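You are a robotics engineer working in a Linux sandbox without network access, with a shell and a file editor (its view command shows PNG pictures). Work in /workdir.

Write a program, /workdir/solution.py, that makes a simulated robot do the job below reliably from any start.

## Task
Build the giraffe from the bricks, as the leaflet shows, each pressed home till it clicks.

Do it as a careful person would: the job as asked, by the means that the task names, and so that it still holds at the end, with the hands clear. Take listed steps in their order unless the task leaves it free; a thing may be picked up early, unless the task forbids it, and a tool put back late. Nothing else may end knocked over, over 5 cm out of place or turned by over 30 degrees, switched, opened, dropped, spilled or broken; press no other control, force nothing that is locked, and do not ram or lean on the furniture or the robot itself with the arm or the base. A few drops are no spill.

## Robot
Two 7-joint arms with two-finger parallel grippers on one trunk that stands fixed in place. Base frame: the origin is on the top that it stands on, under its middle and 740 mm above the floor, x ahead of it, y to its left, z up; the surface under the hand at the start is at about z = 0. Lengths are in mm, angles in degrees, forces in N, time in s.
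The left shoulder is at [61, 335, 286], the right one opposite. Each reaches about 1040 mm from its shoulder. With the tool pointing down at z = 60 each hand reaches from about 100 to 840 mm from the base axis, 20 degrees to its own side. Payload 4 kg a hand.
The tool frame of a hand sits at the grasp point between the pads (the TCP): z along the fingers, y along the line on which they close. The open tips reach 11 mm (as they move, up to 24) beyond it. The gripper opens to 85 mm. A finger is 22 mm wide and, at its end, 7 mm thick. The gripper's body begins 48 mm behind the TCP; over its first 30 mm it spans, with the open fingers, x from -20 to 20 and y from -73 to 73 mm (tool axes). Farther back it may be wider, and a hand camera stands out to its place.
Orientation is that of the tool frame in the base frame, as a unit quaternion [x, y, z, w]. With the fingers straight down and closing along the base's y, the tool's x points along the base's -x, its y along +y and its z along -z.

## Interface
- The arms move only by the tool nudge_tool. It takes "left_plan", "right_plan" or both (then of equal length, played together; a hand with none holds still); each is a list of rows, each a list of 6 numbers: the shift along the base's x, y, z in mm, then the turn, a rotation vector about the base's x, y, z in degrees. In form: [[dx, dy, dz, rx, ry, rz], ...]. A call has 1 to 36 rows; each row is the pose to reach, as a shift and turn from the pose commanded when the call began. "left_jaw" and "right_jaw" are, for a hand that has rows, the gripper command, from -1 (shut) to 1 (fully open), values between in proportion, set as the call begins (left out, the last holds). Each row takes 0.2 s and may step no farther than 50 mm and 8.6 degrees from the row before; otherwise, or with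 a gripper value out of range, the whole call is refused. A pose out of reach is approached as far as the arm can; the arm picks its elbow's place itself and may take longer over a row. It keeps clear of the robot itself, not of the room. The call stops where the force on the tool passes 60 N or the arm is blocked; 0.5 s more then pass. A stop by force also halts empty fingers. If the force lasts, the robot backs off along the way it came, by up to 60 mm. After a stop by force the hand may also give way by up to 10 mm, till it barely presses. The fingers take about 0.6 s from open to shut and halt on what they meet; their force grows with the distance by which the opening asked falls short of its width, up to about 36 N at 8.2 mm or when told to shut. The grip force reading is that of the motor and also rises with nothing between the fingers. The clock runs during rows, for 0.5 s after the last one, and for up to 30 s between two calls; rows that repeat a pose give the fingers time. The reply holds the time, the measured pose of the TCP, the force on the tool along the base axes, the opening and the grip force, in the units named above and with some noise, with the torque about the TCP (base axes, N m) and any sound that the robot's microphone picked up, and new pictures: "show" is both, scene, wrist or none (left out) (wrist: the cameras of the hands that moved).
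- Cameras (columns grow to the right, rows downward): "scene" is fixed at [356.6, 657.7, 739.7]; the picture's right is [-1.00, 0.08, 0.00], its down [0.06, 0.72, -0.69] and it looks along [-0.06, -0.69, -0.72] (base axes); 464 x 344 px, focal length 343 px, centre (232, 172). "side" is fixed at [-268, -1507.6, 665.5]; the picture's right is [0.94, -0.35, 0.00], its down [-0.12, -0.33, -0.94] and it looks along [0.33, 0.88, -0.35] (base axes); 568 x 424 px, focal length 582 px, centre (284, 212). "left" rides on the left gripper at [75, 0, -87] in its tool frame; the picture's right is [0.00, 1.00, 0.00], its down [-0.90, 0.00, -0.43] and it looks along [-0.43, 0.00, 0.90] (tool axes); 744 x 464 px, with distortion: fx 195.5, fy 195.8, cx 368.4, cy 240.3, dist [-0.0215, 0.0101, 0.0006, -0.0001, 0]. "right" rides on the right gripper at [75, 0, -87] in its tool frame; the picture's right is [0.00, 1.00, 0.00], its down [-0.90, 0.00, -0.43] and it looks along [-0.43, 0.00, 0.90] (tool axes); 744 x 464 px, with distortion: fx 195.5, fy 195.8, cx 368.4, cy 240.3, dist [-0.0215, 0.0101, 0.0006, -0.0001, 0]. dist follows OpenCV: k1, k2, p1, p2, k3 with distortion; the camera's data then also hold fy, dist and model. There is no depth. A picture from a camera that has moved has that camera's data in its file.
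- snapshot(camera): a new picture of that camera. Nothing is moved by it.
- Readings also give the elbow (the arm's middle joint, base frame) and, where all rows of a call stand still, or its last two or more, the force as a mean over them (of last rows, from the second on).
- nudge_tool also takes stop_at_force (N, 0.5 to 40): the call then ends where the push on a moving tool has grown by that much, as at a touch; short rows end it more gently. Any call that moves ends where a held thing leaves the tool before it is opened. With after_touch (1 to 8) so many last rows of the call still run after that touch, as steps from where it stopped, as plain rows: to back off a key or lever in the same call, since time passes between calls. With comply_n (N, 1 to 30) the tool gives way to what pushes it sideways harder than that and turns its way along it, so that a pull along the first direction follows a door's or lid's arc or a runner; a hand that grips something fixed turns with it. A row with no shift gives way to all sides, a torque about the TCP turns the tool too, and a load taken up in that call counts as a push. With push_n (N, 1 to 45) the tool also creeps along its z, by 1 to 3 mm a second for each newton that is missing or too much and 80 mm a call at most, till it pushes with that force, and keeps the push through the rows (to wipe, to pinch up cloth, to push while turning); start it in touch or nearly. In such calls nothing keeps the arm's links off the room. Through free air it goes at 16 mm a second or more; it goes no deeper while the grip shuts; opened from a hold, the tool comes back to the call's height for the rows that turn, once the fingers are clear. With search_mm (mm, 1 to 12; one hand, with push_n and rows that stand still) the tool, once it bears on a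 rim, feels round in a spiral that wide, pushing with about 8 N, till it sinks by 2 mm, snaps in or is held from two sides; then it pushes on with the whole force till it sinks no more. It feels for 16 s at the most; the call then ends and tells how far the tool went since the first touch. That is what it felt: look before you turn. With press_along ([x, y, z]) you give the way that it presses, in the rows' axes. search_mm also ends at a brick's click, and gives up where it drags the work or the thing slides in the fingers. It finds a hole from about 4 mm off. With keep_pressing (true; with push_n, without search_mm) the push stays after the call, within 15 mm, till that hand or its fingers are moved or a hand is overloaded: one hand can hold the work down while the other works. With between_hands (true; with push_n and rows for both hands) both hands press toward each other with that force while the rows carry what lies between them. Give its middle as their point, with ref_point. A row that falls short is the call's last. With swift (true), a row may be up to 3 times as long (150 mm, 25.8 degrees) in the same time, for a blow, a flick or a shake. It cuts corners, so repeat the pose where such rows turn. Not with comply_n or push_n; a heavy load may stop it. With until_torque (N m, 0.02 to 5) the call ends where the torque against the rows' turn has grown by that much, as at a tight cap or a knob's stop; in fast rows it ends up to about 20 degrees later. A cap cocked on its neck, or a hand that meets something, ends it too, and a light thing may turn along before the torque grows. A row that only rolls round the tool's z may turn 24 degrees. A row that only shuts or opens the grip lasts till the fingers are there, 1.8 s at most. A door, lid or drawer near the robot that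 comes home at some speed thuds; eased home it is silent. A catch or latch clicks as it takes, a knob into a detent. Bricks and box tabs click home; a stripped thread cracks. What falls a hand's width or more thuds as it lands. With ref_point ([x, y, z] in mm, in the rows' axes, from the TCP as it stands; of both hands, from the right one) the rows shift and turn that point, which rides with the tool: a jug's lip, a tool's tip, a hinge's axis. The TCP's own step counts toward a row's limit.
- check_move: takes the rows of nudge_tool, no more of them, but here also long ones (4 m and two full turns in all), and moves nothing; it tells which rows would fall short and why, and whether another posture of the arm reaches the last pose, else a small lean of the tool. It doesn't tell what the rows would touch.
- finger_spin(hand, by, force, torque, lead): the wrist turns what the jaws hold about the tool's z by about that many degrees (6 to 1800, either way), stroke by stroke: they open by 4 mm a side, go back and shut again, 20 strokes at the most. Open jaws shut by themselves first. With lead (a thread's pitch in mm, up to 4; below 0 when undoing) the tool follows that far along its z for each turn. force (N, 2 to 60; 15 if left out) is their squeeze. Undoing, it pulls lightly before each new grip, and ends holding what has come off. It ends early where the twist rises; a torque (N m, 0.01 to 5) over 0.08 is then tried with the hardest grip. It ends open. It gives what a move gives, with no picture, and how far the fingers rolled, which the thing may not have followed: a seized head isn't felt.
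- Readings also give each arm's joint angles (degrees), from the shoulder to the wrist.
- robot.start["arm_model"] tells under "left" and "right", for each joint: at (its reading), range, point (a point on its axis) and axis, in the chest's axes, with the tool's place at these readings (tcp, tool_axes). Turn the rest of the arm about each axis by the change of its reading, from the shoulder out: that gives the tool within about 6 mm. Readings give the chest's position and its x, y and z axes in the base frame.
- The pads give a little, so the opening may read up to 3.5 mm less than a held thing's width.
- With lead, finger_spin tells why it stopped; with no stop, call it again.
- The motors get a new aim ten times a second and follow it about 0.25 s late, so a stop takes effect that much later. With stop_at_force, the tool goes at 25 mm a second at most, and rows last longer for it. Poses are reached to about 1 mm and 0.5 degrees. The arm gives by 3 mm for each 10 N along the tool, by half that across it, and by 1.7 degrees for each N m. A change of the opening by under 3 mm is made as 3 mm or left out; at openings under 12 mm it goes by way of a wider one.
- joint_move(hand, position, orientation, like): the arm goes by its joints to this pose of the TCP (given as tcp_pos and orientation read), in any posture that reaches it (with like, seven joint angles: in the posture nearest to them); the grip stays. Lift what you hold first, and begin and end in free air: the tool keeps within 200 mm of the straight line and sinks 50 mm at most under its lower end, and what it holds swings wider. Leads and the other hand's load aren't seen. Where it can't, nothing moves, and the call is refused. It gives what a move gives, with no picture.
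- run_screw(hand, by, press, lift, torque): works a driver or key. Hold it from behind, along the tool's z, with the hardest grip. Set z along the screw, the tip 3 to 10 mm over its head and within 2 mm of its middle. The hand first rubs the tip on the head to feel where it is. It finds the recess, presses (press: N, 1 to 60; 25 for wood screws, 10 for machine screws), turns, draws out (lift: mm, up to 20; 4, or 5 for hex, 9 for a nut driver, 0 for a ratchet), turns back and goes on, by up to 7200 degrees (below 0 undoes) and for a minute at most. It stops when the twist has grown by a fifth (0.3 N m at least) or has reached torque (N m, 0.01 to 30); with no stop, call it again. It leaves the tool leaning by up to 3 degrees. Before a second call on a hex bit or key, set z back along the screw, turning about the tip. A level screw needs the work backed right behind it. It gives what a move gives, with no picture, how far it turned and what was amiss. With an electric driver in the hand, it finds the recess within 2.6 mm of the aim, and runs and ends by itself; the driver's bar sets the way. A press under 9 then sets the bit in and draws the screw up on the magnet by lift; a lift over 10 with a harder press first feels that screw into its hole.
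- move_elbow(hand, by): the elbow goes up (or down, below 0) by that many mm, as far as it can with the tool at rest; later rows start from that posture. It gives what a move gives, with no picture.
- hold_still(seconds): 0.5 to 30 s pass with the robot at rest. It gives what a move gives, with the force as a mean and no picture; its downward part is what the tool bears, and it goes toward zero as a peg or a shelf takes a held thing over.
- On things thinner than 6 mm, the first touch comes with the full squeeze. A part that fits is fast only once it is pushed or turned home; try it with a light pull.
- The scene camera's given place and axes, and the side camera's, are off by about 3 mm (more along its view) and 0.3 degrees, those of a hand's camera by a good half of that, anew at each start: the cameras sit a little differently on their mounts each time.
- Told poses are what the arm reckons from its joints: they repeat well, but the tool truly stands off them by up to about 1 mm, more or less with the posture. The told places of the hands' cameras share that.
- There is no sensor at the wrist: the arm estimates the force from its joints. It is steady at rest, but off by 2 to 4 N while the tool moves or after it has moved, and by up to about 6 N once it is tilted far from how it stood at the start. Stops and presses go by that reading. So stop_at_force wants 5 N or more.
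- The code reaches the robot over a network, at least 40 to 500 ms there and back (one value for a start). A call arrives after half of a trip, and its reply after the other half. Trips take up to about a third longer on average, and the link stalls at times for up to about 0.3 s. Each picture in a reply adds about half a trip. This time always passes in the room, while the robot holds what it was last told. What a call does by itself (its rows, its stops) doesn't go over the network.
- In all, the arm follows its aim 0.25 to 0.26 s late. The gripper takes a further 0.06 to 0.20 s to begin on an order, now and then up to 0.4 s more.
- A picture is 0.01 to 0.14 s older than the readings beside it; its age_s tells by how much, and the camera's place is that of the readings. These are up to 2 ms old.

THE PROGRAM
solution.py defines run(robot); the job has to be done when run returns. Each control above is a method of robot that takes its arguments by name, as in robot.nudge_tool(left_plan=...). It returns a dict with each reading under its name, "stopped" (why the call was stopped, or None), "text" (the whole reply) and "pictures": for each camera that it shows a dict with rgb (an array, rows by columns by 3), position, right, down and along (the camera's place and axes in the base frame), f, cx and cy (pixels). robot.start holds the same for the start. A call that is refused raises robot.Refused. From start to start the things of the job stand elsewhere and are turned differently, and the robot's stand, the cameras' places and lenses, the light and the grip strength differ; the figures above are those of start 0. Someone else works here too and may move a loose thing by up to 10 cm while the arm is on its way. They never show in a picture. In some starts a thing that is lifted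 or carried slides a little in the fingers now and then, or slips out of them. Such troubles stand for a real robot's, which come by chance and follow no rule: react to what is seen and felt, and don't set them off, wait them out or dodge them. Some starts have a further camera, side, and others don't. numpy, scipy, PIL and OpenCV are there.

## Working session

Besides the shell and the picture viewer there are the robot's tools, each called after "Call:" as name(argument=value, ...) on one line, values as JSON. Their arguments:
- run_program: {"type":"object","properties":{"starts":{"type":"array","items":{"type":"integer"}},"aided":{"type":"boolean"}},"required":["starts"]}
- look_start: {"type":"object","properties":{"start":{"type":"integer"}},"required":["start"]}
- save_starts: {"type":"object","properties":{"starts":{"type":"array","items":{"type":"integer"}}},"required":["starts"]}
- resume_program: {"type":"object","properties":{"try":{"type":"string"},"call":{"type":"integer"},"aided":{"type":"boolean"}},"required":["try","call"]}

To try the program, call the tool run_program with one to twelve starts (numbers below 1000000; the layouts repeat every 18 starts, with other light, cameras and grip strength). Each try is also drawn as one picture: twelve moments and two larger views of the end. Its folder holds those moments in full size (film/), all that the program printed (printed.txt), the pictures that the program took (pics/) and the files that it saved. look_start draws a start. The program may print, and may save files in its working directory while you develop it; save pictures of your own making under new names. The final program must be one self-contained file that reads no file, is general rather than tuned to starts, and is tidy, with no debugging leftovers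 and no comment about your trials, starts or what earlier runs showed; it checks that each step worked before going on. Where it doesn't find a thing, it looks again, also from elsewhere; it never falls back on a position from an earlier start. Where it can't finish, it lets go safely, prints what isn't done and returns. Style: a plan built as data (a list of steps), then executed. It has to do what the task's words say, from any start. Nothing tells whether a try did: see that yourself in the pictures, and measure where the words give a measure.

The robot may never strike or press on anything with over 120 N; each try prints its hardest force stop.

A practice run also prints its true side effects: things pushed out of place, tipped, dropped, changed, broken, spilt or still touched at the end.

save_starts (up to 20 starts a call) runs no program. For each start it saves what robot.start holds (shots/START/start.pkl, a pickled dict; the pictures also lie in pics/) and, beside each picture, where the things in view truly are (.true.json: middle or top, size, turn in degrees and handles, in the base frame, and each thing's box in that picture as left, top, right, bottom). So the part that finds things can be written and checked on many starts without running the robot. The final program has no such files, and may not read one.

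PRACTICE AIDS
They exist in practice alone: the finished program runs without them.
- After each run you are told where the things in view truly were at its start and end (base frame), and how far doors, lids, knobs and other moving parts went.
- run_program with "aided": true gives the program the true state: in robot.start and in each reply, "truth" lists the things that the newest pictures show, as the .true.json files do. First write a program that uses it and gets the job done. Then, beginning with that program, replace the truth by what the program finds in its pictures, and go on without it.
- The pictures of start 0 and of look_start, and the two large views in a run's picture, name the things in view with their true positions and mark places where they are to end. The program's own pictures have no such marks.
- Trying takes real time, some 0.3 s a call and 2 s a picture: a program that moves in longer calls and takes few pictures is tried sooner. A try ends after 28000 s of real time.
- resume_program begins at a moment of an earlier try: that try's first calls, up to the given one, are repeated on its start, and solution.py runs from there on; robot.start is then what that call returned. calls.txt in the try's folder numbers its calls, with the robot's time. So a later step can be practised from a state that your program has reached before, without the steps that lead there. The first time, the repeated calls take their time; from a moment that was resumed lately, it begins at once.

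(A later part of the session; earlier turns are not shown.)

```bash
cd /workdir; wc runs/008_start0/printed.txt; cut -c1-220 runs/008_start0/printed.txt | tail -80
```

```text
  263  3562 21968 runs/008_start0/printed.txt
[198 352] transfer leaflet step 3, lime sloped brick left [419.89 -15.26   0.  ] tool z [ 0.  0. -1.] to None [ 0.  0. -1.]
[201 357] plate [256.94  10.84  -0.16] [ 0.12 -0.   88.1 ] 60.18 0.72
[201 357] see lime sloped brick [419.9  -15.12   0.  ] 90.06 [-0. -0.  1.] 0.78 177.69
[207 368] plate [257.36  11.35   0.12] [-0.    0.06 88.11] 90.23 0.70
[207 368] load [ 0.19  1.04 30.47] 0.69 free [ 0.49  0.1  -0.37] [ 0.22 -0.7   0.04] 0.70 1.01
[207 368] home [-0.18  1.74 60.57] [-0.16 -0.33 -0.05] tips [7.02 7.02] 0.01
[210 372] plate [258.06  27.39   0.04] [ 0.08 -0.   88.1 ] 69.10 0.55
[210 372] load [ 0.05  0.82 30.16] 0.71 free [0.17 0.05 0.11] [ 0.09 -0.72  0.23] 0.72 1.00
[210 372] home [-15.91   0.23  10.88] [ 0.08  0.08 -0.04] tips [6.71 6.71] 0.00
leaflet step 3, lime sloped brick: the plate or the brick has moved
[213 376] plate [257.21  10.69  -0.01] [ 0.12 -0.02 88.08] 61.33 0.71
[213 376] load [ 0.32  1.12 30.43] 0.76 free [ 0.41  0.03 -0.25] [-0.03 -0.67  0.01] 0.76 1.00
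[218 384] plate [257.14  10.65  -0.06] [ 0.11  0.03 88.13] 60.05 0.72
[218 384] see lime sloped brick [420.02 -15.02   0.  ] 89.84 [-0. -0.  1.] 0.77 177.64
[218 384] look_at [257.14  10.65  10.  ] 340 None
[218 384] look_at [380. -20.  12.] 330 left
[220 389] plate [257.02  10.84   0.34] [-0.36  0.15 88.16] 99.56 0.44
[220 389] transfer leaflet step 3, lime sloped brick left [420.02 -15.02   0.  ] tool z [ 0.  0. -1.] to None [ 0.  0. -1.]
[223 393] plate [257.06  11.02  -0.02] [ 0.1  -0.02 88.07] 60.53 0.73
[223 393] see lime sloped brick [419.86 -14.61   0.  ] 89.97 [-0.  0.  1.] 0.77 177.27
[229 404] plate [257.15  11.15  -0.62] [ 0.04  0.04 88.11] 89.84 0.69
[229 404] load [ 0.83  1.13 30.4 ] 0.70 free [ 0.32  0.1  -0.13] [ 0.16 -0.66  0.17] 0.71 1.01
[229 404] home [-1.22  1.26 60.6 ] [-0.08 -0.24 -0.06] tips [6.95 6.95] 0.05
[232 408] plate [257.8   27.13   0.38] [ 0.06 -0.02 88.11] 69.58 0.55
[232 408] load [ 1.36  1.01 30.2 ] 0.73 free [0.15 0.07 0.13] [ 0.11 -0.65  0.22] 0.73 1.01
[232 408] home [-15.7   -0.35  11.24] [ 0.   -0.16 -0.06] tips [6.75 6.75] 0.09
leaflet step 3, lime sloped brick: the plate or the brick has moved
[235 413] plate [257.22  11.06   0.22] [ 0.14 -0.04 88.07] 61.24 0.72
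[235 413] load [ 0.78  0.82 30.9 ] 0.77 free [ 0.51  0.05 -0.5 ] [-0.05 -0.53  0.1 ] 0.77 1.01
[240 421] plate [257.08  10.99   0.01] [ 0.1   0.01 88.12] 61.73 0.72
[240 421] see lime sloped brick [420.13 -14.16   0.  ] 90.09 [-0.  0.  1.] 0.77 177.56
[240 421] look_at [257.08  10.99  10.  ] 340 None
[240 421] look_at [380. -20.  12.] 330 left
[242 426] plate [257.91  10.68   0.27] [-0.34 -0.24 88.17] 95.27 0.38
[242 426] transfer leaflet step 3, lime sloped brick left [420.13 -14.16   0.  ] tool z [-0.  0. -1.] to None [ 0.  0. -1.]
[245 430] plate [256.99  10.95  -0.68] [ 0.11  0.03 88.11] 61.21 0.72
[245 430] see lime sloped brick [420.01 -14.29   0.  ] 90.32 [-0.  0.  1.] 0.76 177.33
[251 441] plate [257.35  11.21   0.13] [-0.    0.03 88.12] 90.15 0.71
[251 441] load [ 0.22  1.1  29.88] 0.70 free [ 0.41  0.03 -0.3 ] [ 0.09 -0.59  0.1 ] 0.71 1.02
[251 441] home [-1.11  0.93 61.15] [ 0.   -0.16 -0.07] tips [6.43 6.43] 0.01
[254 445] plate [257.76  27.52   0.09] [ 0.07  0.   88.12] 69.27 0.54
[254 445] load [ 0.84  1.2  29.58] 0.72 free [0.13 0.04 0.02] [ 0.04 -0.42  0.17] 0.73 1.01
[254 445] home [-16.61   0.06  10.87] [ 0.01 -0.32 -0.07] tips [6.14 6.14] 0.05
leaflet step 3, lime sloped brick: the plate or the brick has moved
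[257 449] plate [257.03  10.99  -0.02] [ 0.1  -0.05 88.1 ] 62.11 0.72
[257 449] load [ 0.78  1.31 29.76] 0.76 free [ 0.22  0.02 -0.09] [-0.04 -0.44 -0.  ] 0.76 1.01
[262 457] plate [256.97  10.99   0.01] [ 0.11 -0.   88.11] 61.96 0.72
[262 457] see lime sloped brick [420.04 -14.67   0.  ] 89.84 [ 0. -0.  1.] 0.79 177.33
[262 457] look_at [256.97  10.99  10.  ] 340 None
[262 457] look_at [380. -20.  12.] 330 left
[264 462] plate [257.3   10.59  -0.48] [-0.43 -0.08 88.25] 96.66 0.38
[264 462] transfer leaflet step 3, lime sloped brick left [420.04 -14.67   0.  ] tool z [ 0.  0. -1.] to None [ 0.  0. -1.]
[267 467] plate [257.15  10.93   0.45] [ 0.13 -0.   88.09] 61.34 0.72
[267 467] see lime sloped brick [420.13 -14.63   0.  ] 89.85 [-0.  0.  1.] 0.78 177.56
[273 477] plate [257.43  11.47  -0.06] [ 0.09  0.02 88.11] 89.53 0.69
[273 477] load [ 0.47  0.88 30.44] 0.68 free [ 0.37 -0.05 -0.24] [ 0.09 -0.66  0.29] 0.70 1.04
[273 477] home [-1.4   1.29 60.52] [0.32 0.01 0.19] tips [6.99 6.99] 0.03
[276 481] plate [257.97  27.4   -0.06] [ 0.03 -0.03 88.11] 69.77 0.55
[276 481] load [ 0.42  0.63 30.32] 0.73 free [ 0.22  0.09 -0.05] [-0.03 -0.58  0.24] 0.74 1.02
[276 481] home [-16.17   0.21  10.74] [-0.16 -0.    0.11] tips [6.87 6.87] 0.03
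leaflet step 3, lime sloped brick: the plate or the brick has moved
[279 486] plate [256.83  10.94   0.28] [ 0.09 -0.04 88.08] 61.49 0.71
[279 486] load [ 0.14  0.81 30.03] 0.76 free [0.12 0.03 0.17] [-0.18 -0.64  0.06] 0.77 1.02
[284 494] plate [256.75  10.94  -0.09] [ 0.11 -0.01 88.11] 59.77 0.72
[284 494] see lime sloped brick [419.1 -15.3   0. ] 90.08 [-0.  0.  1.] 0.77 177.73
[284 494] look_at [256.75  10.94  10.  ] 340 None
[284 494] look_at [380. -20.  12.] 330 left
[286 499] plate [257.43  10.79  -0.15] [-0.38 -0.31 88.24] 97.45 0.37
Not done: leaflet step 3, lime sloped brick
Not done: leaflet step 4, yellow 2x6 brick
Not done: leaflet step 5, orange 2x2 brick
Not done: leaflet step 5, yellow sloped brick
Not done: leaflet step 5, yellow 2x2 brick
Not done: leaflet step 6, orange 2x2 brick
Not done: leaflet step 7, yellow 2x2 brick
Not done: leaflet step 8, orange 2x2 brick
Not done: leaflet step 9, yellow 2x4 brick
Not done: leaflet step 10, brown sloped brick
[288 504] cpu 77.29
                                                                                                                                                                                                                            
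```

```bash
cd /workdir; wc -l parts/*; cat parts/00_head* parts/05_plan* parts/10_geom*
```

```text
   15 parts/00_head.py
   70 parts/05_plan.py
   84 parts/10_geom.py
  186 parts/20_kin.py
  102 parts/30_view.py
   46 parts/35_leaflet.py
  190 parts/40_model.py
  169 parts/45_find.py
   52 parts/47_plate.py
  138 parts/50_table.py
   55 parts/55_grips.py
  102 parts/60_arm.py
  163 parts/65_choose.py
  480 parts/70_build.py
 1852 total
"""Build the leaflet's giraffe on the base plate.

The job is the list PLAN. For each brick in it the robot looks, picks the brick up, lines it up
with the studs by the hand camera, presses it home and checks the seat.
Lengths are in mm, angles in degrees, forces in N.
"""
import itertools
from contextlib import suppress
from dataclasses import dataclass, replace
from functools import cached_property, lru_cache

import cv2
import numpy as np
from scipy.spatial.transform import Rotation

# ---------------------------------------------------------------------------------------------
# The plan
# ---------------------------------------------------------------------------------------------

STUD_PITCH, STUD_HEIGHT, BRICK_HEIGHT, PLATE_HEIGHT = 16.0, 4.3, 19.2, 6.4


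@dataclass(frozen=True)
class Shape:
    name: str
    length: int                 # studs along its x
    width: int = 2
    height: float = BRICK_HEIGHT
    sloped: bool = False        # the slope runs down toward +x

    @property
    def size(self):
        return np.array([self.length * STUD_PITCH - 0.2, self.width * STUD_PITCH - 0.2, self.height])

    @property
    def same_turns(self):
        """Turns about z that leave the shape as it is."""
        return (0,) if self.sloped else (0, 90, 180, 270) if self.length == self.width else (0, 180)


SQUARE = Shape('2x2 brick', 2)
SLOPE = Shape('sloped brick', 2, sloped=True)
FOUR = Shape('2x4 brick', 4)
SIX = Shape('2x6 brick', 6)
PLATE = Shape('base plate', 12, 6, PLATE_HEIGHT)


@dataclass(frozen=True)
class Step:
    """One brick on the plate's two middle rows. The plate's x points the way the giraffe looks."""
    panel: int
    colour: str
    shape: Shape
    along: int          # its middle, in studs from the plate's middle
    level: int
    yaw: int = 0
    hold_at: int = 0    # where to hold and press it, in studs from its own middle

    def __str__(self):
        return f'leaflet step {self.panel}, {self.colour} {self.shape.name}'

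    @property
    def seat(self):
        return Pose.flat(self.along * STUD_PITCH, 0, PLATE_HEIGHT + self.level * BRICK_HEIGHT, self.yaw)


PLAN = [
    Step(2, 'brown', SQUARE, along=-4, level=0),
    Step(2, 'brown', SQUARE, along=0, level=0),
    Step(2, 'lime', SQUARE, along=4, level=0),
    Step(3, 'yellow', SQUARE, along=-4, level=1),
    Step(3, 'yellow', SQUARE, along=0, level=1),
    Step(3, 'lime', SLOPE, along=4, level=1),
    Step(4, 'yellow', SIX, along=-2, level=2),
    Step(5, 'orange', SQUARE, along=-2, level=3),
    Step(5, 'yellow', SLOPE, along=-4, level=3, yaw=180),
    Step(5, 'yellow', SQUARE, along=0, level=3),
    Step(6, 'orange', SQUARE, along=0, level=4),
    Step(7, 'yellow', SQUARE, along=0, level=5),
    Step(8, 'orange', SQUARE, along=0, level=6),
    Step(9, 'yellow', FOUR, along=1, level=7, hold_at=-1),
    Step(10, 'brown', SLOPE, along=0, level=8),
]


# ---------------------------------------------------------------------------------------------
# Geometry
# ---------------------------------------------------------------------------------------------

UP = np.array([0.0, 0.0, 1.0])


def unit(v):
    v = np.asarray(v, float)
    return v / np.maximum(np.linalg.norm(v, axis=-1, keepdims=True), 1e-9)


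def turn(axis, degrees):
    """Rotation matrix about the x, y or z axis."""
    return Rotation.from_euler(axis, degrees, degrees=True).as_matrix()


def rotvec(matrix):
    return Rotation.from_matrix(matrix).as_rotvec(degrees=True)


@dataclass(frozen=True, eq=False)
class Pose:
    """A rigid placement: position p and rotation matrix R."""
    p: np.ndarray
    R: np.ndarray

    @staticmethod
    def flat(x, y, z=0.0, yaw=0.0):
        return Pose(np.array([x, y, z], float), turn('z', yaw))

    def __matmul__(self, other):
        return Pose(self.p + self.R @ other.p, self.R @ other.R)

    def inverse(self):
        return Pose(-self.R.T @ self.p, self.R.T)

    def apply(self, points):
        return np.asarray(points, float) @ self.R.T + self.p

    def shifted(self, by):
        return Pose(self.p + by, self.R)

    def towards(self, other, share):
        step = Rotation.from_rotvec(share * rotvec(other.R @ self.R.T), degrees=True).as_matrix()
        return Pose(self.p + share * (other.p - self.p), step @ self.R)

    @property
    def yaw(self):
        return float(np.degrees(np.arctan2(self.R[1, 0], self.R[0, 0])))


def tool_down(yaw, pitch=0.0):
    """Fingers down; the hand looks along yaw and its fingers lean that way by pitch."""
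    return turn('z', yaw) @ turn('y', 180.0 - pitch)


def gap(a, b):
    """Distance between two places on the table."""
    return float(np.hypot(a[0] - b[0], a[1] - b[1]))


@dataclass(eq=False)
class Box:
    pose: Pose
    half: np.ndarray

    def distance(self, points):
        over = np.abs((points - self.pose.p) @ self.pose.R) - self.half
        return np.linalg.norm(np.maximum(over, 0), axis=-1) + np.minimum(over.max(-1), 0)


@dataclass(eq=False)
class Capsule:
    a: np.ndarray
    b: np.ndarray
    radius: float

    def distance(self, points):
        axis, offset = np.subtract(self.b, self.a), points - self.a
        share = np.clip((offset * axis).sum(-1) / (axis * axis).sum(-1), 0, 1)
        return np.linalg.norm(offset - share[..., None] * axis, axis=-1) - self.radius
```

```bash
cd /workdir; cat parts/20_kin* parts/30_view* parts/35_leaf* parts/40_model*
```

```text
# ---------------------------------------------------------------------------------------------
# The robot's body: kinematics, clearance, routes
# ---------------------------------------------------------------------------------------------

TRUNK = [Capsule((0, 0, -20), (0, 0, 15), 52), Capsule((0, 0, 0), (0, 0, 100), 38),
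         Box(Pose.flat(-25, 0, 103), np.array([100, 30, 18])),
         Capsule((-5, 0, 115), (-145, 0, 660), 22), Capsule((-140, 0, 660), (-90, 0, 850), 75)]

# Balls (x, y, z, radius) in the tool frame that cover the hand behind the fingers.
HAND_BALLS = np.array(
    [(0, 0, z, 42) for z in range(-280, -119, 32)]
    + [(0, 0, -100, 36), (0, -18, -72, 26), (0, 18, -72, 26), (-43, 0, -96, 22), (-43, 0, -116, 22),
       (55, 0, -116, 14), (82, -9, -100, 21), (82, 9, -100, 21),
       (58, -30, -156, 24), (58, 0, -156, 24), (58, 30, -156, 24)], float)
JOINT_MARGIN = np.array([6, 6, 6, 4, 6, 5, 5])


def tip_reach(opening):
    """How far the finger tips stand beyond the TCP; they swing on a link as they close."""
    return float(np.sqrt(57.0 ** 2 - (opening / 2 - 5) ** 2) - 32.5)


def finger_balls(opening):
    y, z = opening / 2, tip_reach(opening)
    one = ([(x, y + 3.5, z - 4, 4.5) for x in (-7.5, 0, 7.5)]
           + [(x, y + 4, z - back, 6) for x in (-6, 6) for back in (13, 23, 33)]
           + [(x, y + 14, z - 46, 14) for x in (-6, 6)]
           + [(0, y / 2 + 32, z - 64, 21), (0, y / 2 + 28, -72, 21)])
    return np.array(one + [(x, -y, z, r) for x, y, z, r in one], float)


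class Chain:
    """Kinematics of one arm, for many postures at once."""

    def __init__(self, model, chest):
        self.at = np.array(model['at'])
        self.low, self.high = np.array(model['range']).T + np.outer([1, -1], JOINT_MARGIN)
        self.points = chest.apply(model['point'])
        self.axes = unit(model['axis']) @ chest.R.T
        self.tool = chest @ Pose(np.array(model['tcp']),
                                 Rotation.from_matrix(np.array(model['tool_axes']).T).as_matrix())
        self.foot = self.points[0] * [1, 1, 0]
        self.column = Capsule(self.foot, self.foot + UP * self.points[1, 2], 50)

    def forward(self, q):
        """Joint places, joint axes, TCP places and tool rotations of the postures q."""
        angles = np.radians(np.atleast_2d(q) - self.at)
        count = len(angles)
        rot, shift = np.tile(np.eye(3), (count, 1, 1)), np.zeros((count, 3))
        points, axes = np.empty((2, count, 7, 3))
        for i, (point, axis) in enumerate(zip(self.points, self.axes)):
            points[:, i], axes[:, i] = rot @ point + shift, rot @ axis
            cross, angle = np.cross(np.eye(3), axis), angles[:, i, None, None]
            rot = rot @ (np.eye(3) + np.sin(angle) * cross + (1 - np.cos(angle)) * (cross @ cross))
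            shift = points[:, i] - rot @ point
        return points, axes, rot @ self.tool.p + shift, rot @ self.tool.R

    def pose(self, q):
        _, _, place, rot = self.forward(q)
        return Pose(place[0], rot[0])

    def solve(self, places, rots, seeds, keep_swivel=False, rounds=40):
        """Postures near the seeds that reach the poses, and which of them do."""
        q, lever = np.array(seeds, float), 250.0
        for _ in range(rounds):
            points, axes, place, rot = self.forward(q)
            twist = Rotation.from_matrix(rots @ rot.transpose(0, 2, 1)).as_rotvec()
            error = np.hstack([places - place, lever * twist])
            reached = np.linalg.norm(error, axis=1) < 0.3
            if reached.all():
                break
            jac = np.concatenate([np.cross(axes, place[:, None] - points), lever * axes], 2)
            if keep_swivel:
                jac[:, 2] = 0
            normal = jac.transpose(0, 2, 1) @ jac + 50 * np.eye(6)
            step = np.degrees(jac @ np.linalg.solve(normal, error[..., None]))[..., 0]
            q += step / np.maximum(1, np.abs(step).max(1, keepdims=True) / 20)
            q[:, 3] = np.clip(q[:, 3], self.low[3], self.high[3])
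            if keep_swivel:
                q = (q + 180) % 360 - 180
        return q, reached & ((q >= self.low) & (q <= self.high)).all(1)

    def postures(self, pose):
        """The elbow-up postures that reach a pose, the plainest first."""
        wrist = pose.apply(self.tool.inverse().apply(self.points[5]))
        span = np.linalg.norm(wrist - self.points[1])
        if not 235 < span < 740:
            return []
        heading = np.degrees(np.arctan2(*(wrist - self.foot)[1::-1])) * self.axes[0, 2]
        seeds = np.array([(heading, span / 12, swivel, 200 - span / 4.2, 0, bend, 0)
                          for swivel in (0, 25, -25) for bend in (45, -45)])
        _, axes, _, rot = self.forward(seeds)
        side = rot[:, :, 1]
        seeds[:, 6] = np.degrees(np.arctan2((np.cross(side, pose.R[:, 1]) * axes[:, 6]).sum(1),
                                            side @ pose.R[:, 1]))
        q, good = self.solve(pose.p, pose.R, seeds, keep_swivel=True)
        found = []
        for one in sorted(q[good], key=self.strain):
            if all(np.abs(one - other).max() > 5 for other in found):
                found.append(one)
        return found

    def strain(self, q):
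        """How awkward a posture is: twisted, or near the ends of its joints."""
        room = np.minimum(q - self.low, self.high - q)
        return abs(q[2]) / 25 + abs(q[4]) / 60 + (np.maximum(0, 1 - room / 14) ** 2).sum() * 3

    def follow(self, q, poses):
        """Postures along a short way of the tool, or None where a joint runs out."""
        way, good = self.solve(np.array([pose.p for pose in poses]),
                               np.array([pose.R for pose in poses]), [q] * len(poses), rounds=15)
        return way if good.all() else None

    def capsules(self, q):
        """The arm as an obstacle to the other one."""
        (points,), _, (place,), (rot,) = self.forward(q)
        return [self.column, Capsule(points[1], points[3], 62), Capsule(points[3], points[5], 55),
                Capsule(points[5], place - 140 * rot[:, 2], 50),
                Capsule(place - 120 * rot[:, 2], place - 60 * rot[:, 2], 105)]

    def clearance(self, q, tool_balls, obstacles):
        """For each posture, the free space round the arm and round each of the tool's balls."""
        points, _, place, rot = self.forward(q)
        shares = np.linspace(0, 1, 7)[:, None]
        upper = points[:, None, 1] + shares[2:] * (points[:, None, 3] - points[:, None, 1])
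        fore = points[:, None, 3] + shares[1:] * (points[:, None, 5] - points[:, None, 3])
        hand = place[:, None] + tool_balls[:, :3] @ rot.transpose(0, 2, 1)
        centres = np.concatenate([upper, fore, hand], 1)
        radii = np.r_[[60] * 5, [52] * 6, tool_balls[:, 3]]
        free = centres[..., 2].copy()
        for obstacle in obstacles:
            free = np.minimum(free, obstacle.distance(centres))
        own = np.minimum(self.column.distance(hand),
                         Capsule(points[:, None, 1], points[:, None, 3], 55).distance(hand))
        free[:, 11:] = np.minimum(free[:, 11:], own)
        return free - radii

    def route(self, start, goal, tool_balls, obstacles, rng):
        """Waypoints of a free way through joint space, or None."""
        ends = self.clearance(np.array([start, goal]), tool_balls, obstacles)
        needed = np.minimum(ends.min(0) - 3, 25)

        def line(a, b):
            return np.linspace(a, b, int(np.abs(a - b).max() / 2) + 3)

        def free(a, b):
            return all((self.clearance(q, tool_balls, obstacles) >= needed).all()
                       for q in (line(a, b)[::6], line(a, b)))

        def near(q):
            spread = rng.uniform(0.2, 1.5) * np.array([25, 25, 8, 25, 15, 25, 30])
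            lean_back = np.array([0, -0.6, 0, 0, 0, 0, 0])
            return np.clip(q + spread * (rng.normal(size=7) + lean_back), self.low, self.high)

        def length(way):
            return np.abs(np.diff(way, axis=0)).max(1).sum()

        if free(start, goal):
            return [goal]
        ways, outs, ins = [], [], []
        for attempt in range(400):
            via = near(start + rng.uniform() * (goal - start))
            leaves, arrives = free(start, via), free(via, goal)
            if leaves and arrives:
                ways.append([start, via, goal])
            elif leaves:
                outs.append(via)
                ways += [[start, via, other, goal] for other in ins[-4:] if free(via, other)]
            elif arrives:
                ins.append(via)
                ways += [[start, other, via, goal] for other in outs[-4:] if free(other, via)]
            if len(ways) >= 8 or (ways and attempt > 60):
                break
        return min(ways, key=length)[1:] if ways else None

    def split(self, start, goal):
        """Cut a joint move into pieces along which the tool stays near a straight line."""
        _, _, places, _ = self.forward(np.linspace(start, goal, 15))
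        stray = Capsule(places[0], places[-1] + 1e-3, 0).distance(places).max()
        sink = min(places[0, 2], places[-1, 2]) - places[:, 2].min()
        if stray < 150 and sink < 35:
            return [goal]
        middle = (start + goal) / 2
        return self.split(start, middle) + self.split(middle, goal)


# ---------------------------------------------------------------------------------------------
# Pictures
# ---------------------------------------------------------------------------------------------

def ramp(x, low, high):
    return np.clip((x - low) / (high - low), 0, 1)


def sample(image, pixels):
    """Bilinear values of an image at pixel places of any shape; zero outside."""
    flat = np.asarray(pixels, np.float32).reshape(-1, 2)
    count = len(flat)
    grid = np.resize(flat, (count // 512 + 1, 512, 2))
    values = cv2.remap(image, grid, None, cv2.INTER_LINEAR, borderMode=cv2.BORDER_CONSTANT)
    return values.reshape(-1, *image.shape[2:])[:count].reshape(pixels.shape[:-1] + image.shape[2:])


class View:
    """One picture with its camera."""

    def __init__(self, picture):
        self.rgb = np.asarray(picture['rgb'], np.float32)
        axes = np.array([picture['right'], picture['down'], picture['along']]).T
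        self.pose = Pose(np.array(picture['position'], float),
                         Rotation.from_matrix(axes).as_matrix())
        self.focal = np.array([picture['f'], picture.get('fy', picture['f'])])
        self.centre = np.array([picture['cx'], picture['cy']]) - 0.5
        self.dist = np.array(picture.get('dist', np.zeros(5)), float)
        self.size = np.array(self.rgb.shape[1::-1])

    def project(self, points):
        local = (points - self.pose.p) @ self.pose.R
        depth = np.maximum(local[..., 2], 1e-3)
        x, y = np.clip(local[..., 0] / depth, -4, 4), np.clip(local[..., 1] / depth, -4, 4)
        k1, k2, p1, p2, k3 = self.dist
        r2 = x * x + y * y
        radial = 1 + r2 * (k1 + r2 * (k2 + r2 * k3))
        bent = np.stack([x * radial + 2 * p1 * x * y + p2 * (r2 + 2 * x * x),
                         y * radial + 2 * p2 * x * y + p1 * (r2 + 2 * y * y)], -1)
        return bent * self.focal + self.centre

    def meet(self, pixels, height):
        """Where the rays of these pixels meet the level plane at that height."""
        bent = (np.asarray(pixels, float).reshape(-1, 1, 2) - self.centre) / self.focal
        straight = cv2.undistortPoints(bent, np.eye(3), self.dist)[:, 0]
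        rays = np.c_[straight, np.ones(len(straight))] @ self.pose.R.T
        return self.pose.p + rays * (height - self.pose.p[2]) / np.minimum(rays[:, 2:], -1e-3)

    @cached_property
    def colours(self):
        """For each colour, how well each pixel fits it (0 to 1), judged against the table's wood."""
        red, green, blue = cv2.split(np.log(cv2.GaussianBlur(self.rgb, (0, 0), 0.8) + 6))
        warm, deep = red - green, green - blue
        wood = (warm > 0.08) & (warm < 0.5) & (deep > 0.15) & (deep < 0.9) & (red > 4.2) & (red < 5.54)
        wood = wood if wood.any() else ~wood
        warm, deep, light = (plane - np.median(plane[wood]) for plane in (warm, deep, red))
        rust = cv2.GaussianBlur(warm - 0.42 * deep, (0, 0), 0.8)
        lime = ramp(-warm, 0.12, 0.25) * ramp(deep + 0.4 * warm, 0.1, 0.35)
        return {
            'yellow': ramp(deep, 0.25, 0.6) * ramp(warm, -0.2, -0.08) * ramp(-warm, -0.38, -0.26)
            * ramp(light, -1.0, -0.7),
            'orange': ramp(warm, 0.26, 0.38) * ramp(deep, 0.25, 0.6) * ramp(light, -0.85, -0.55),
            'brown': ramp(rust, 0.05, 0.13) * ramp(-light, 0.1, 0.4) * ramp(-deep, -0.9, -0.6)
            * ramp(deep, -0.4, -0.25),
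            'lime': lime,
            'green': ramp(-warm, 0.35, 0.55) * (1 - lime),
            'paper': ramp(-deep, 0.15, 0.27) * ramp(light, -0.5, -0.2) * ramp(warm, -0.5, -0.35),
            'wood': ramp(-np.abs(rust), -0.12, -0.06) * ramp(-np.abs(deep), -0.25, -0.15)
            * ramp(light, -1.2, -0.9)}

    @cached_property
    def slopes(self):
        """The colour picture's derivatives along its columns and rows: 2 x 3 planes."""
        smooth = cv2.GaussianBlur(self.rgb, (0, 0), 0.6)
        return [cv2.Scharr(smooth, cv2.CV_32F, *order, scale=1 / 32) for order in ((1, 0), (0, 1))]

    @cached_property
    def grain(self):
        """The direction of edges as (cos, sin) of the doubled angle, long where they are clear."""
        dx, dy = self.slopes
        xx, yy, xy = (dx * dx).sum(2), (dy * dy).sum(2), (dx * dy).sum(2)
        floor = (2.0 + 0.02 * cv2.GaussianBlur(self.rgb.max(2), (0, 0), 2)) ** 2
        scale = floor + cv2.GaussianBlur(xx + yy, (0, 0), 1.2) / 2 + (xx + yy) / 2
        return cv2.GaussianBlur(np.dstack([(xx - yy) / scale, 2 * xy / scale]), (0, 0), 0.6)


def search(score, best, stages):
    """Climb to the best parameters on ever finer grids; a stage is (steps, steps to each side)."""
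    for steps, counts in stages:
        grid = np.array(list(itertools.product(*(range(-n, n + 1) for n in counts))))
        tried = best + grid * steps
        scores = score(tried)
        best = tried[scores.argmax()]
    return best, float(scores.max())


def spread_flat(points, params):
    """The points, turned about z and shifted along the table by each row (x, y, yaw)."""
    rots = Rotation.from_euler('z', params[:, 2], degrees=True).as_matrix()
    return points @ rots.transpose(0, 2, 1) + (params * [1, 1, 0])[:, None]


# ---------------------------------------------------------------------------------------------
# The leaflet's stand, which the arms have to keep off
# ---------------------------------------------------------------------------------------------

SHEET_WIDTH, SHEET_HEIGHT, SHEET_SLANT = 420.0, 297.0, 60.0


def on_sheet(sideways, upward):
    """Points of the sheet in the stand's frame (middle of the lower edge, x into the stand)."""
    side, up = np.array(list(itertools.product(sideways, upward)), float).T
    return np.c_[up * np.cos(np.radians(SHEET_SLANT)), side, up * np.sin(np.radians(SHEET_SLANT))]


def find_leaflet(views):
    """The stand's pose: white sheet, wood before and beside it, green plan in its last panel."""
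    marks = [(on_sheet(np.linspace(-203, 203, 8), (8, 70, 130, 210, 285)), {'paper': 1, 'wood': -1}),
             (on_sheet(np.linspace(-200, 200, 9), (0,)) - [12, 0, 0], {'paper': -2, 'wood': 1}),
             (on_sheet((-222, 222), (15, 50, 90, 140)), {'paper': -0.7, 'wood': 1}),
             (on_sheet((-175, -150, -125), (30, 60)), {'green': 2})]
    layers = [(view, points, sum(weight * view.colours[name] for name, weight in weights.items()))
              for view in views for points, weights in marks]

    def score(params):
        return sum(sample(image, view.project(spread_flat(points, params))).sum(1)
                   for view, points, image in layers)

    guesses = []
    for yaw in range(-125, 126, 10):
        grid = np.array(list(itertools.product(range(150, 1001, 25), range(-650, 651, 25), [yaw])))
        scores = score(grid)
        guesses += [(scores[i], grid[i]) for i in scores.argsort()[-2:]]
    guesses.sort(key=lambda guess: -guess[0])
    stages = [((10, 10, 3), (3, 3, 3)), ((3, 3, 1), (3, 3, 3))]
    (x, y, yaw), best = max((search(score, guess, stages) for _, guess in guesses[:8]),
                            key=lambda found: found[1])
    return Pose.flat(x, y, 0, yaw) if best > 30 else None


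def leaflet_obstacles(stand):
    """The sheet, its prop and whatever stands behind them."""
    sheet = Pose(on_sheet([0], [SHEET_HEIGHT / 2])[0], turn('y', -SHEET_SLANT))
    return [Box(stand @ sheet, np.array([SHEET_HEIGHT / 2 + 8, SHEET_WIDTH / 2 + 8, 7])),
            Box(stand @ Pose.flat(140, 0, 50), np.array([75, SHEET_WIDTH / 2 + 8, 60])),
            Box(stand @ Pose.flat(480, 0, 500), np.array([250, 700, 800]))]


# ---------------------------------------------------------------------------------------------
# Fitting the edges of a known shape to a picture
# ---------------------------------------------------------------------------------------------

STUD_RADIUS, BORE_RADIUS, TUBE_RADIUS, WALL, SLOPE_LIP = 4.7, 2.8, 6.0, 2.0, 6.0
FACES = 10


@dataclass(eq=False)
class Model:
    """Points on edges with their directions, and the convex solids that may hide them."""
    points: np.ndarray
    tangents: np.ndarray
    solids: np.ndarray      # solid, face, (normal, distance from the origin)

    def at(self, pose):
        normals = self.solids[..., :3] @ pose.R.T
        solids = np.dstack([normals, self.solids[..., 3] + normals @ pose.p])
        return Model(pose.apply(self.points), self.tangents @ pose.R.T, solids)

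    def only(self, keep):
        return Model(self.points[keep], self.tangents[keep], self.solids)

    @staticmethod
    def join(models):
        return Model(*(np.concatenate([getattr(model, name) for model in models])
                       for name in ('points', 'tangents', 'solids')))


NO_SOLIDS = np.zeros((0, FACES, 4))


def solid(normals, corners, shrink=0.0):
    """The convex hull of the corners, given the normals of its faces."""
    normals = np.resize(unit(normals), (FACES, 3))
    return np.c_[normals, (normals @ np.transpose(corners)).max(1) - shrink]


def box_solid(low, high, pose=Pose.flat(0, 0)):
    corners = pose.apply(list(itertools.product(*zip(low, high))))
    return solid(np.vstack([pose.R.T, -pose.R.T]), corners)


def hidden(points, eye, solids):
    """Which points have one of the solids between them and the eye."""
    blocked = np.zeros(len(points), bool)
    for faces in solids:
        outside = points @ faces[:, :3].T - faces[:, 3]
        rate = (eye - points) @ faces[:, :3].T + 1e-9
        crossing = -outside / rate
        blocked |= (np.where(rate < 0, crossing, 0).max(1).clip(0)
                    < np.where(rate > 0, crossing, 1).min(1).clip(None, 1))
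    return blocked


@lru_cache
def corners_of(shape):
    """The corners of the brick's body: its side profile at both sides."""
    x, y, z = shape.size * [0.5, 0.5, 1]
    front = [(x, SLOPE_LIP), (0, z)] if shape.sloped else [(x, z)]
    return np.array([[(a, side, b) for a, b in [(-x, 0), (x, 0), *front, (-x, z)]] for side in (-y, y)])


@lru_cache
def studs_of(shape):
    """The middles of the studs' feet."""
    xs, ys = ((np.arange(n) - (n - 1) / 2) * STUD_PITCH for n in (shape.length, shape.width))
    return np.array([(x, y, shape.height) for x in xs for y in ys if x < 0 or not shape.sloped])


@lru_cache
def model_of(shape):
    points, tangents = [], []

    def line(a, b):
        count = max(int(np.linalg.norm(b - a) / 2), 2)
        points.append(a + np.outer((np.arange(count) + 0.5) / count, b - a))
        tangents.append(np.tile(unit(b - a), (count, 1)))

    def ring(centre, radius, count):
        angle = (np.arange(count) + 0.5) * 2 * np.pi / count
        points.append(centre + radius * np.c_[np.cos(angle), np.sin(angle), 0 * angle])
        tangents.append(np.c_[-np.sin(angle), np.cos(angle), 0 * angle])
        return points[-1]

    near, far = corners_of(shape)
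    for a, b in [*zip(near, far), *zip(near, np.roll(near, 1, 0)), *zip(far, np.roll(far, 1, 0))]:
        line(a, b)
    normals = np.cross(np.roll(near, -1, 0) - near, [0, 1, 0])
    solids = [solid([*-normals, (0, 1, 0), (0, -1, 0)], [*near, *far], shrink=0.15)]
    octagon = [turn('z', 45 * i)[0] for i in range(8)] + [UP, -UP]
    for foot in studs_of(shape):
        top = foot + STUD_HEIGHT * UP
        ring(top, BORE_RADIUS, 12)
        rims = [*ring(top, STUD_RADIUS, 12), *ring(foot, STUD_RADIUS, 8)]
        solids.append(solid(octagon, rims, shrink=0.3))
    rim = np.array([(-1, -1, 0), (1, -1, 0), (1, 1, 0), (-1, 1, 0)]) * (shape.size / 2 - WALL)
    for a, b in zip(rim, np.roll(rim, 1, 0)):
        line(a, b)
    for x in (np.arange(shape.length - 1) - (shape.length - 2) / 2) * STUD_PITCH:
        ring([x, 0, 0], TUBE_RADIUS, 16)
    return Model(np.vstack(points), np.vstack(tangents), np.array(solids))


def hand_solids(tool, opening):
    """The parts of the gripper that its own camera sees."""
    y, tip = opening / 2, tip_reach(opening)
    parts = [((-12, y - 0.4, tip - 40), (12, y + 9, tip + 1)), ((-14, y - 1, tip - 60), (15, y + 16, tip - 24)),
             ((-21, y / 2 + 4, -90), (21, y / 2 + 56, tip - 42))]
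    parts += [((x0, -y1, z0), (x1, -y0, z1)) for (x0, y0, z0), (x1, y1, z1) in parts]
    parts.append(((-30, -50, -130), (24, 50, -55)))
    return np.array([box_solid(low, high, tool) for low, high in parts])


def visible(view, model, pose, others):
    """The part of a model that the camera sees when it stands at that pose."""
    world = pose.apply(model.points)
    pixels = view.project(world)
    keep = ((pixels > 3) & (pixels < view.size - 4)).all(1)
    keep[keep] = ~hidden(world[keep], view.pose.p, others)
    keep[keep] = ~hidden(model.points[keep], pose.inverse().apply(view.pose.p), model.solids)
    return model.only(keep)


def edge_pixels(view, model, pose):
    """The model's edge points in the picture, and the normals of the edges there."""
    pixels = view.project(pose.apply(model.points))
    along = unit(view.project(pose.apply(model.points + 0.1 * model.tangents)) - pixels)
    return pixels, along[:, ::-1] * [1, -1]


def agreement(view, pixels, normals):
    """How well the picture's edges run along the expected ones, point by point (-1 to 1)."""
    doubled = np.c_[normals[:, 0] ** 2 - normals[:, 1] ** 2, 2 * normals[:, 0] * normals[:, 1]]
    return (sample(view.grain, pixels) * doubled).sum(-1)


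def twisted(pose, frame, twist):
    """A pose shifted and turned about its own origin by a twist given in the frame's axes."""
    spin = Rotation.from_rotvec(frame @ twist[3:], degrees=True).as_matrix()
    return Pose(pose.p + frame @ twist[:3], spin @ pose.R)


def refine(view, model, guess, play, others, frame=np.eye(3), reaches=(2.0, 1.5, 1.2, 1.0, 1.0)):
    """Draw a model onto the nearest edges. Play is the leeway of the guess: 3 shifts, 3 turns.

    Gives the pose and the mean agreement of the edges there.
    """
    seen = visible(view, model, guess, others)
    if len(seen.points) < 20:
        return guess, 0.0
    twist, stiffness = np.zeros(6), np.diag(1 / np.square(play))
    for reach in reaches:
        pixels, normals = edge_pixels(view, seen, twisted(guess, frame, twist))
        offsets = np.linspace(-reach, reach, 17)
        probes = pixels[:, None] + offsets[:, None] * normals[:, None]
        dx, dy = (sample(plane, probes) for plane in view.slopes)
        nx, ny = normals[:, 0, None, None], normals[:, 1, None, None]
        strength = (np.linalg.norm(dx * nx + dy * ny, axis=2)
                    - 0.5 * np.linalg.norm(dx * ny - dy * nx, axis=2)).clip(0)
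        peak = strength.argmax(1)
        top = strength.max(1)
        near_top = (strength - 0.8 * top[:, None]).clip(0) + 1e-9
        miss = (near_top * offsets).sum(1) / near_top.sum(1)
        weight = (top ** 2 / (top ** 2 + 5.0 ** 2) * (peak > 0) * (peak < len(offsets) - 1)
                  / (1 + (miss / (0.45 * reach)) ** 2))
        jac = np.stack([((view.project(twisted(guess, frame, twist + 0.01 * axis).apply(seen.points))
                          - pixels) * normals).sum(1) / 0.01 for axis in np.eye(6)], 1)
        weighted = jac.T * weight / 0.6 ** 2
        twist = twist + np.linalg.solve(weighted @ jac + stiffness, weighted @ miss - stiffness @ twist)
    pose = twisted(guess, frame, twist)
    return pose, float(agreement(view, *edge_pixels(view, seen, pose)).mean())


def slide(view, model, guess, others, steps, counts, frame=np.eye(3)):
    """The shift of a model, on a grid along the frame's axes, at which its edges agree best."""
    seen = visible(view, model, guess, others)
    if len(seen.points) < 20:
        return guess, -1.0
    seen = seen.only(slice(None, None, len(seen.points) // 400 + 1))
    normals = edge_pixels(view, seen, guess)[1]
    world = guess.apply(seen.points)

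    def score(shifts):
        return agreement(view, view.project(world + (shifts @ frame.T)[:, None]), normals).mean(1)

    shift, best = search(score, np.zeros(3), [(steps, counts)])
    return guess.shifted(frame @ shift), best
```

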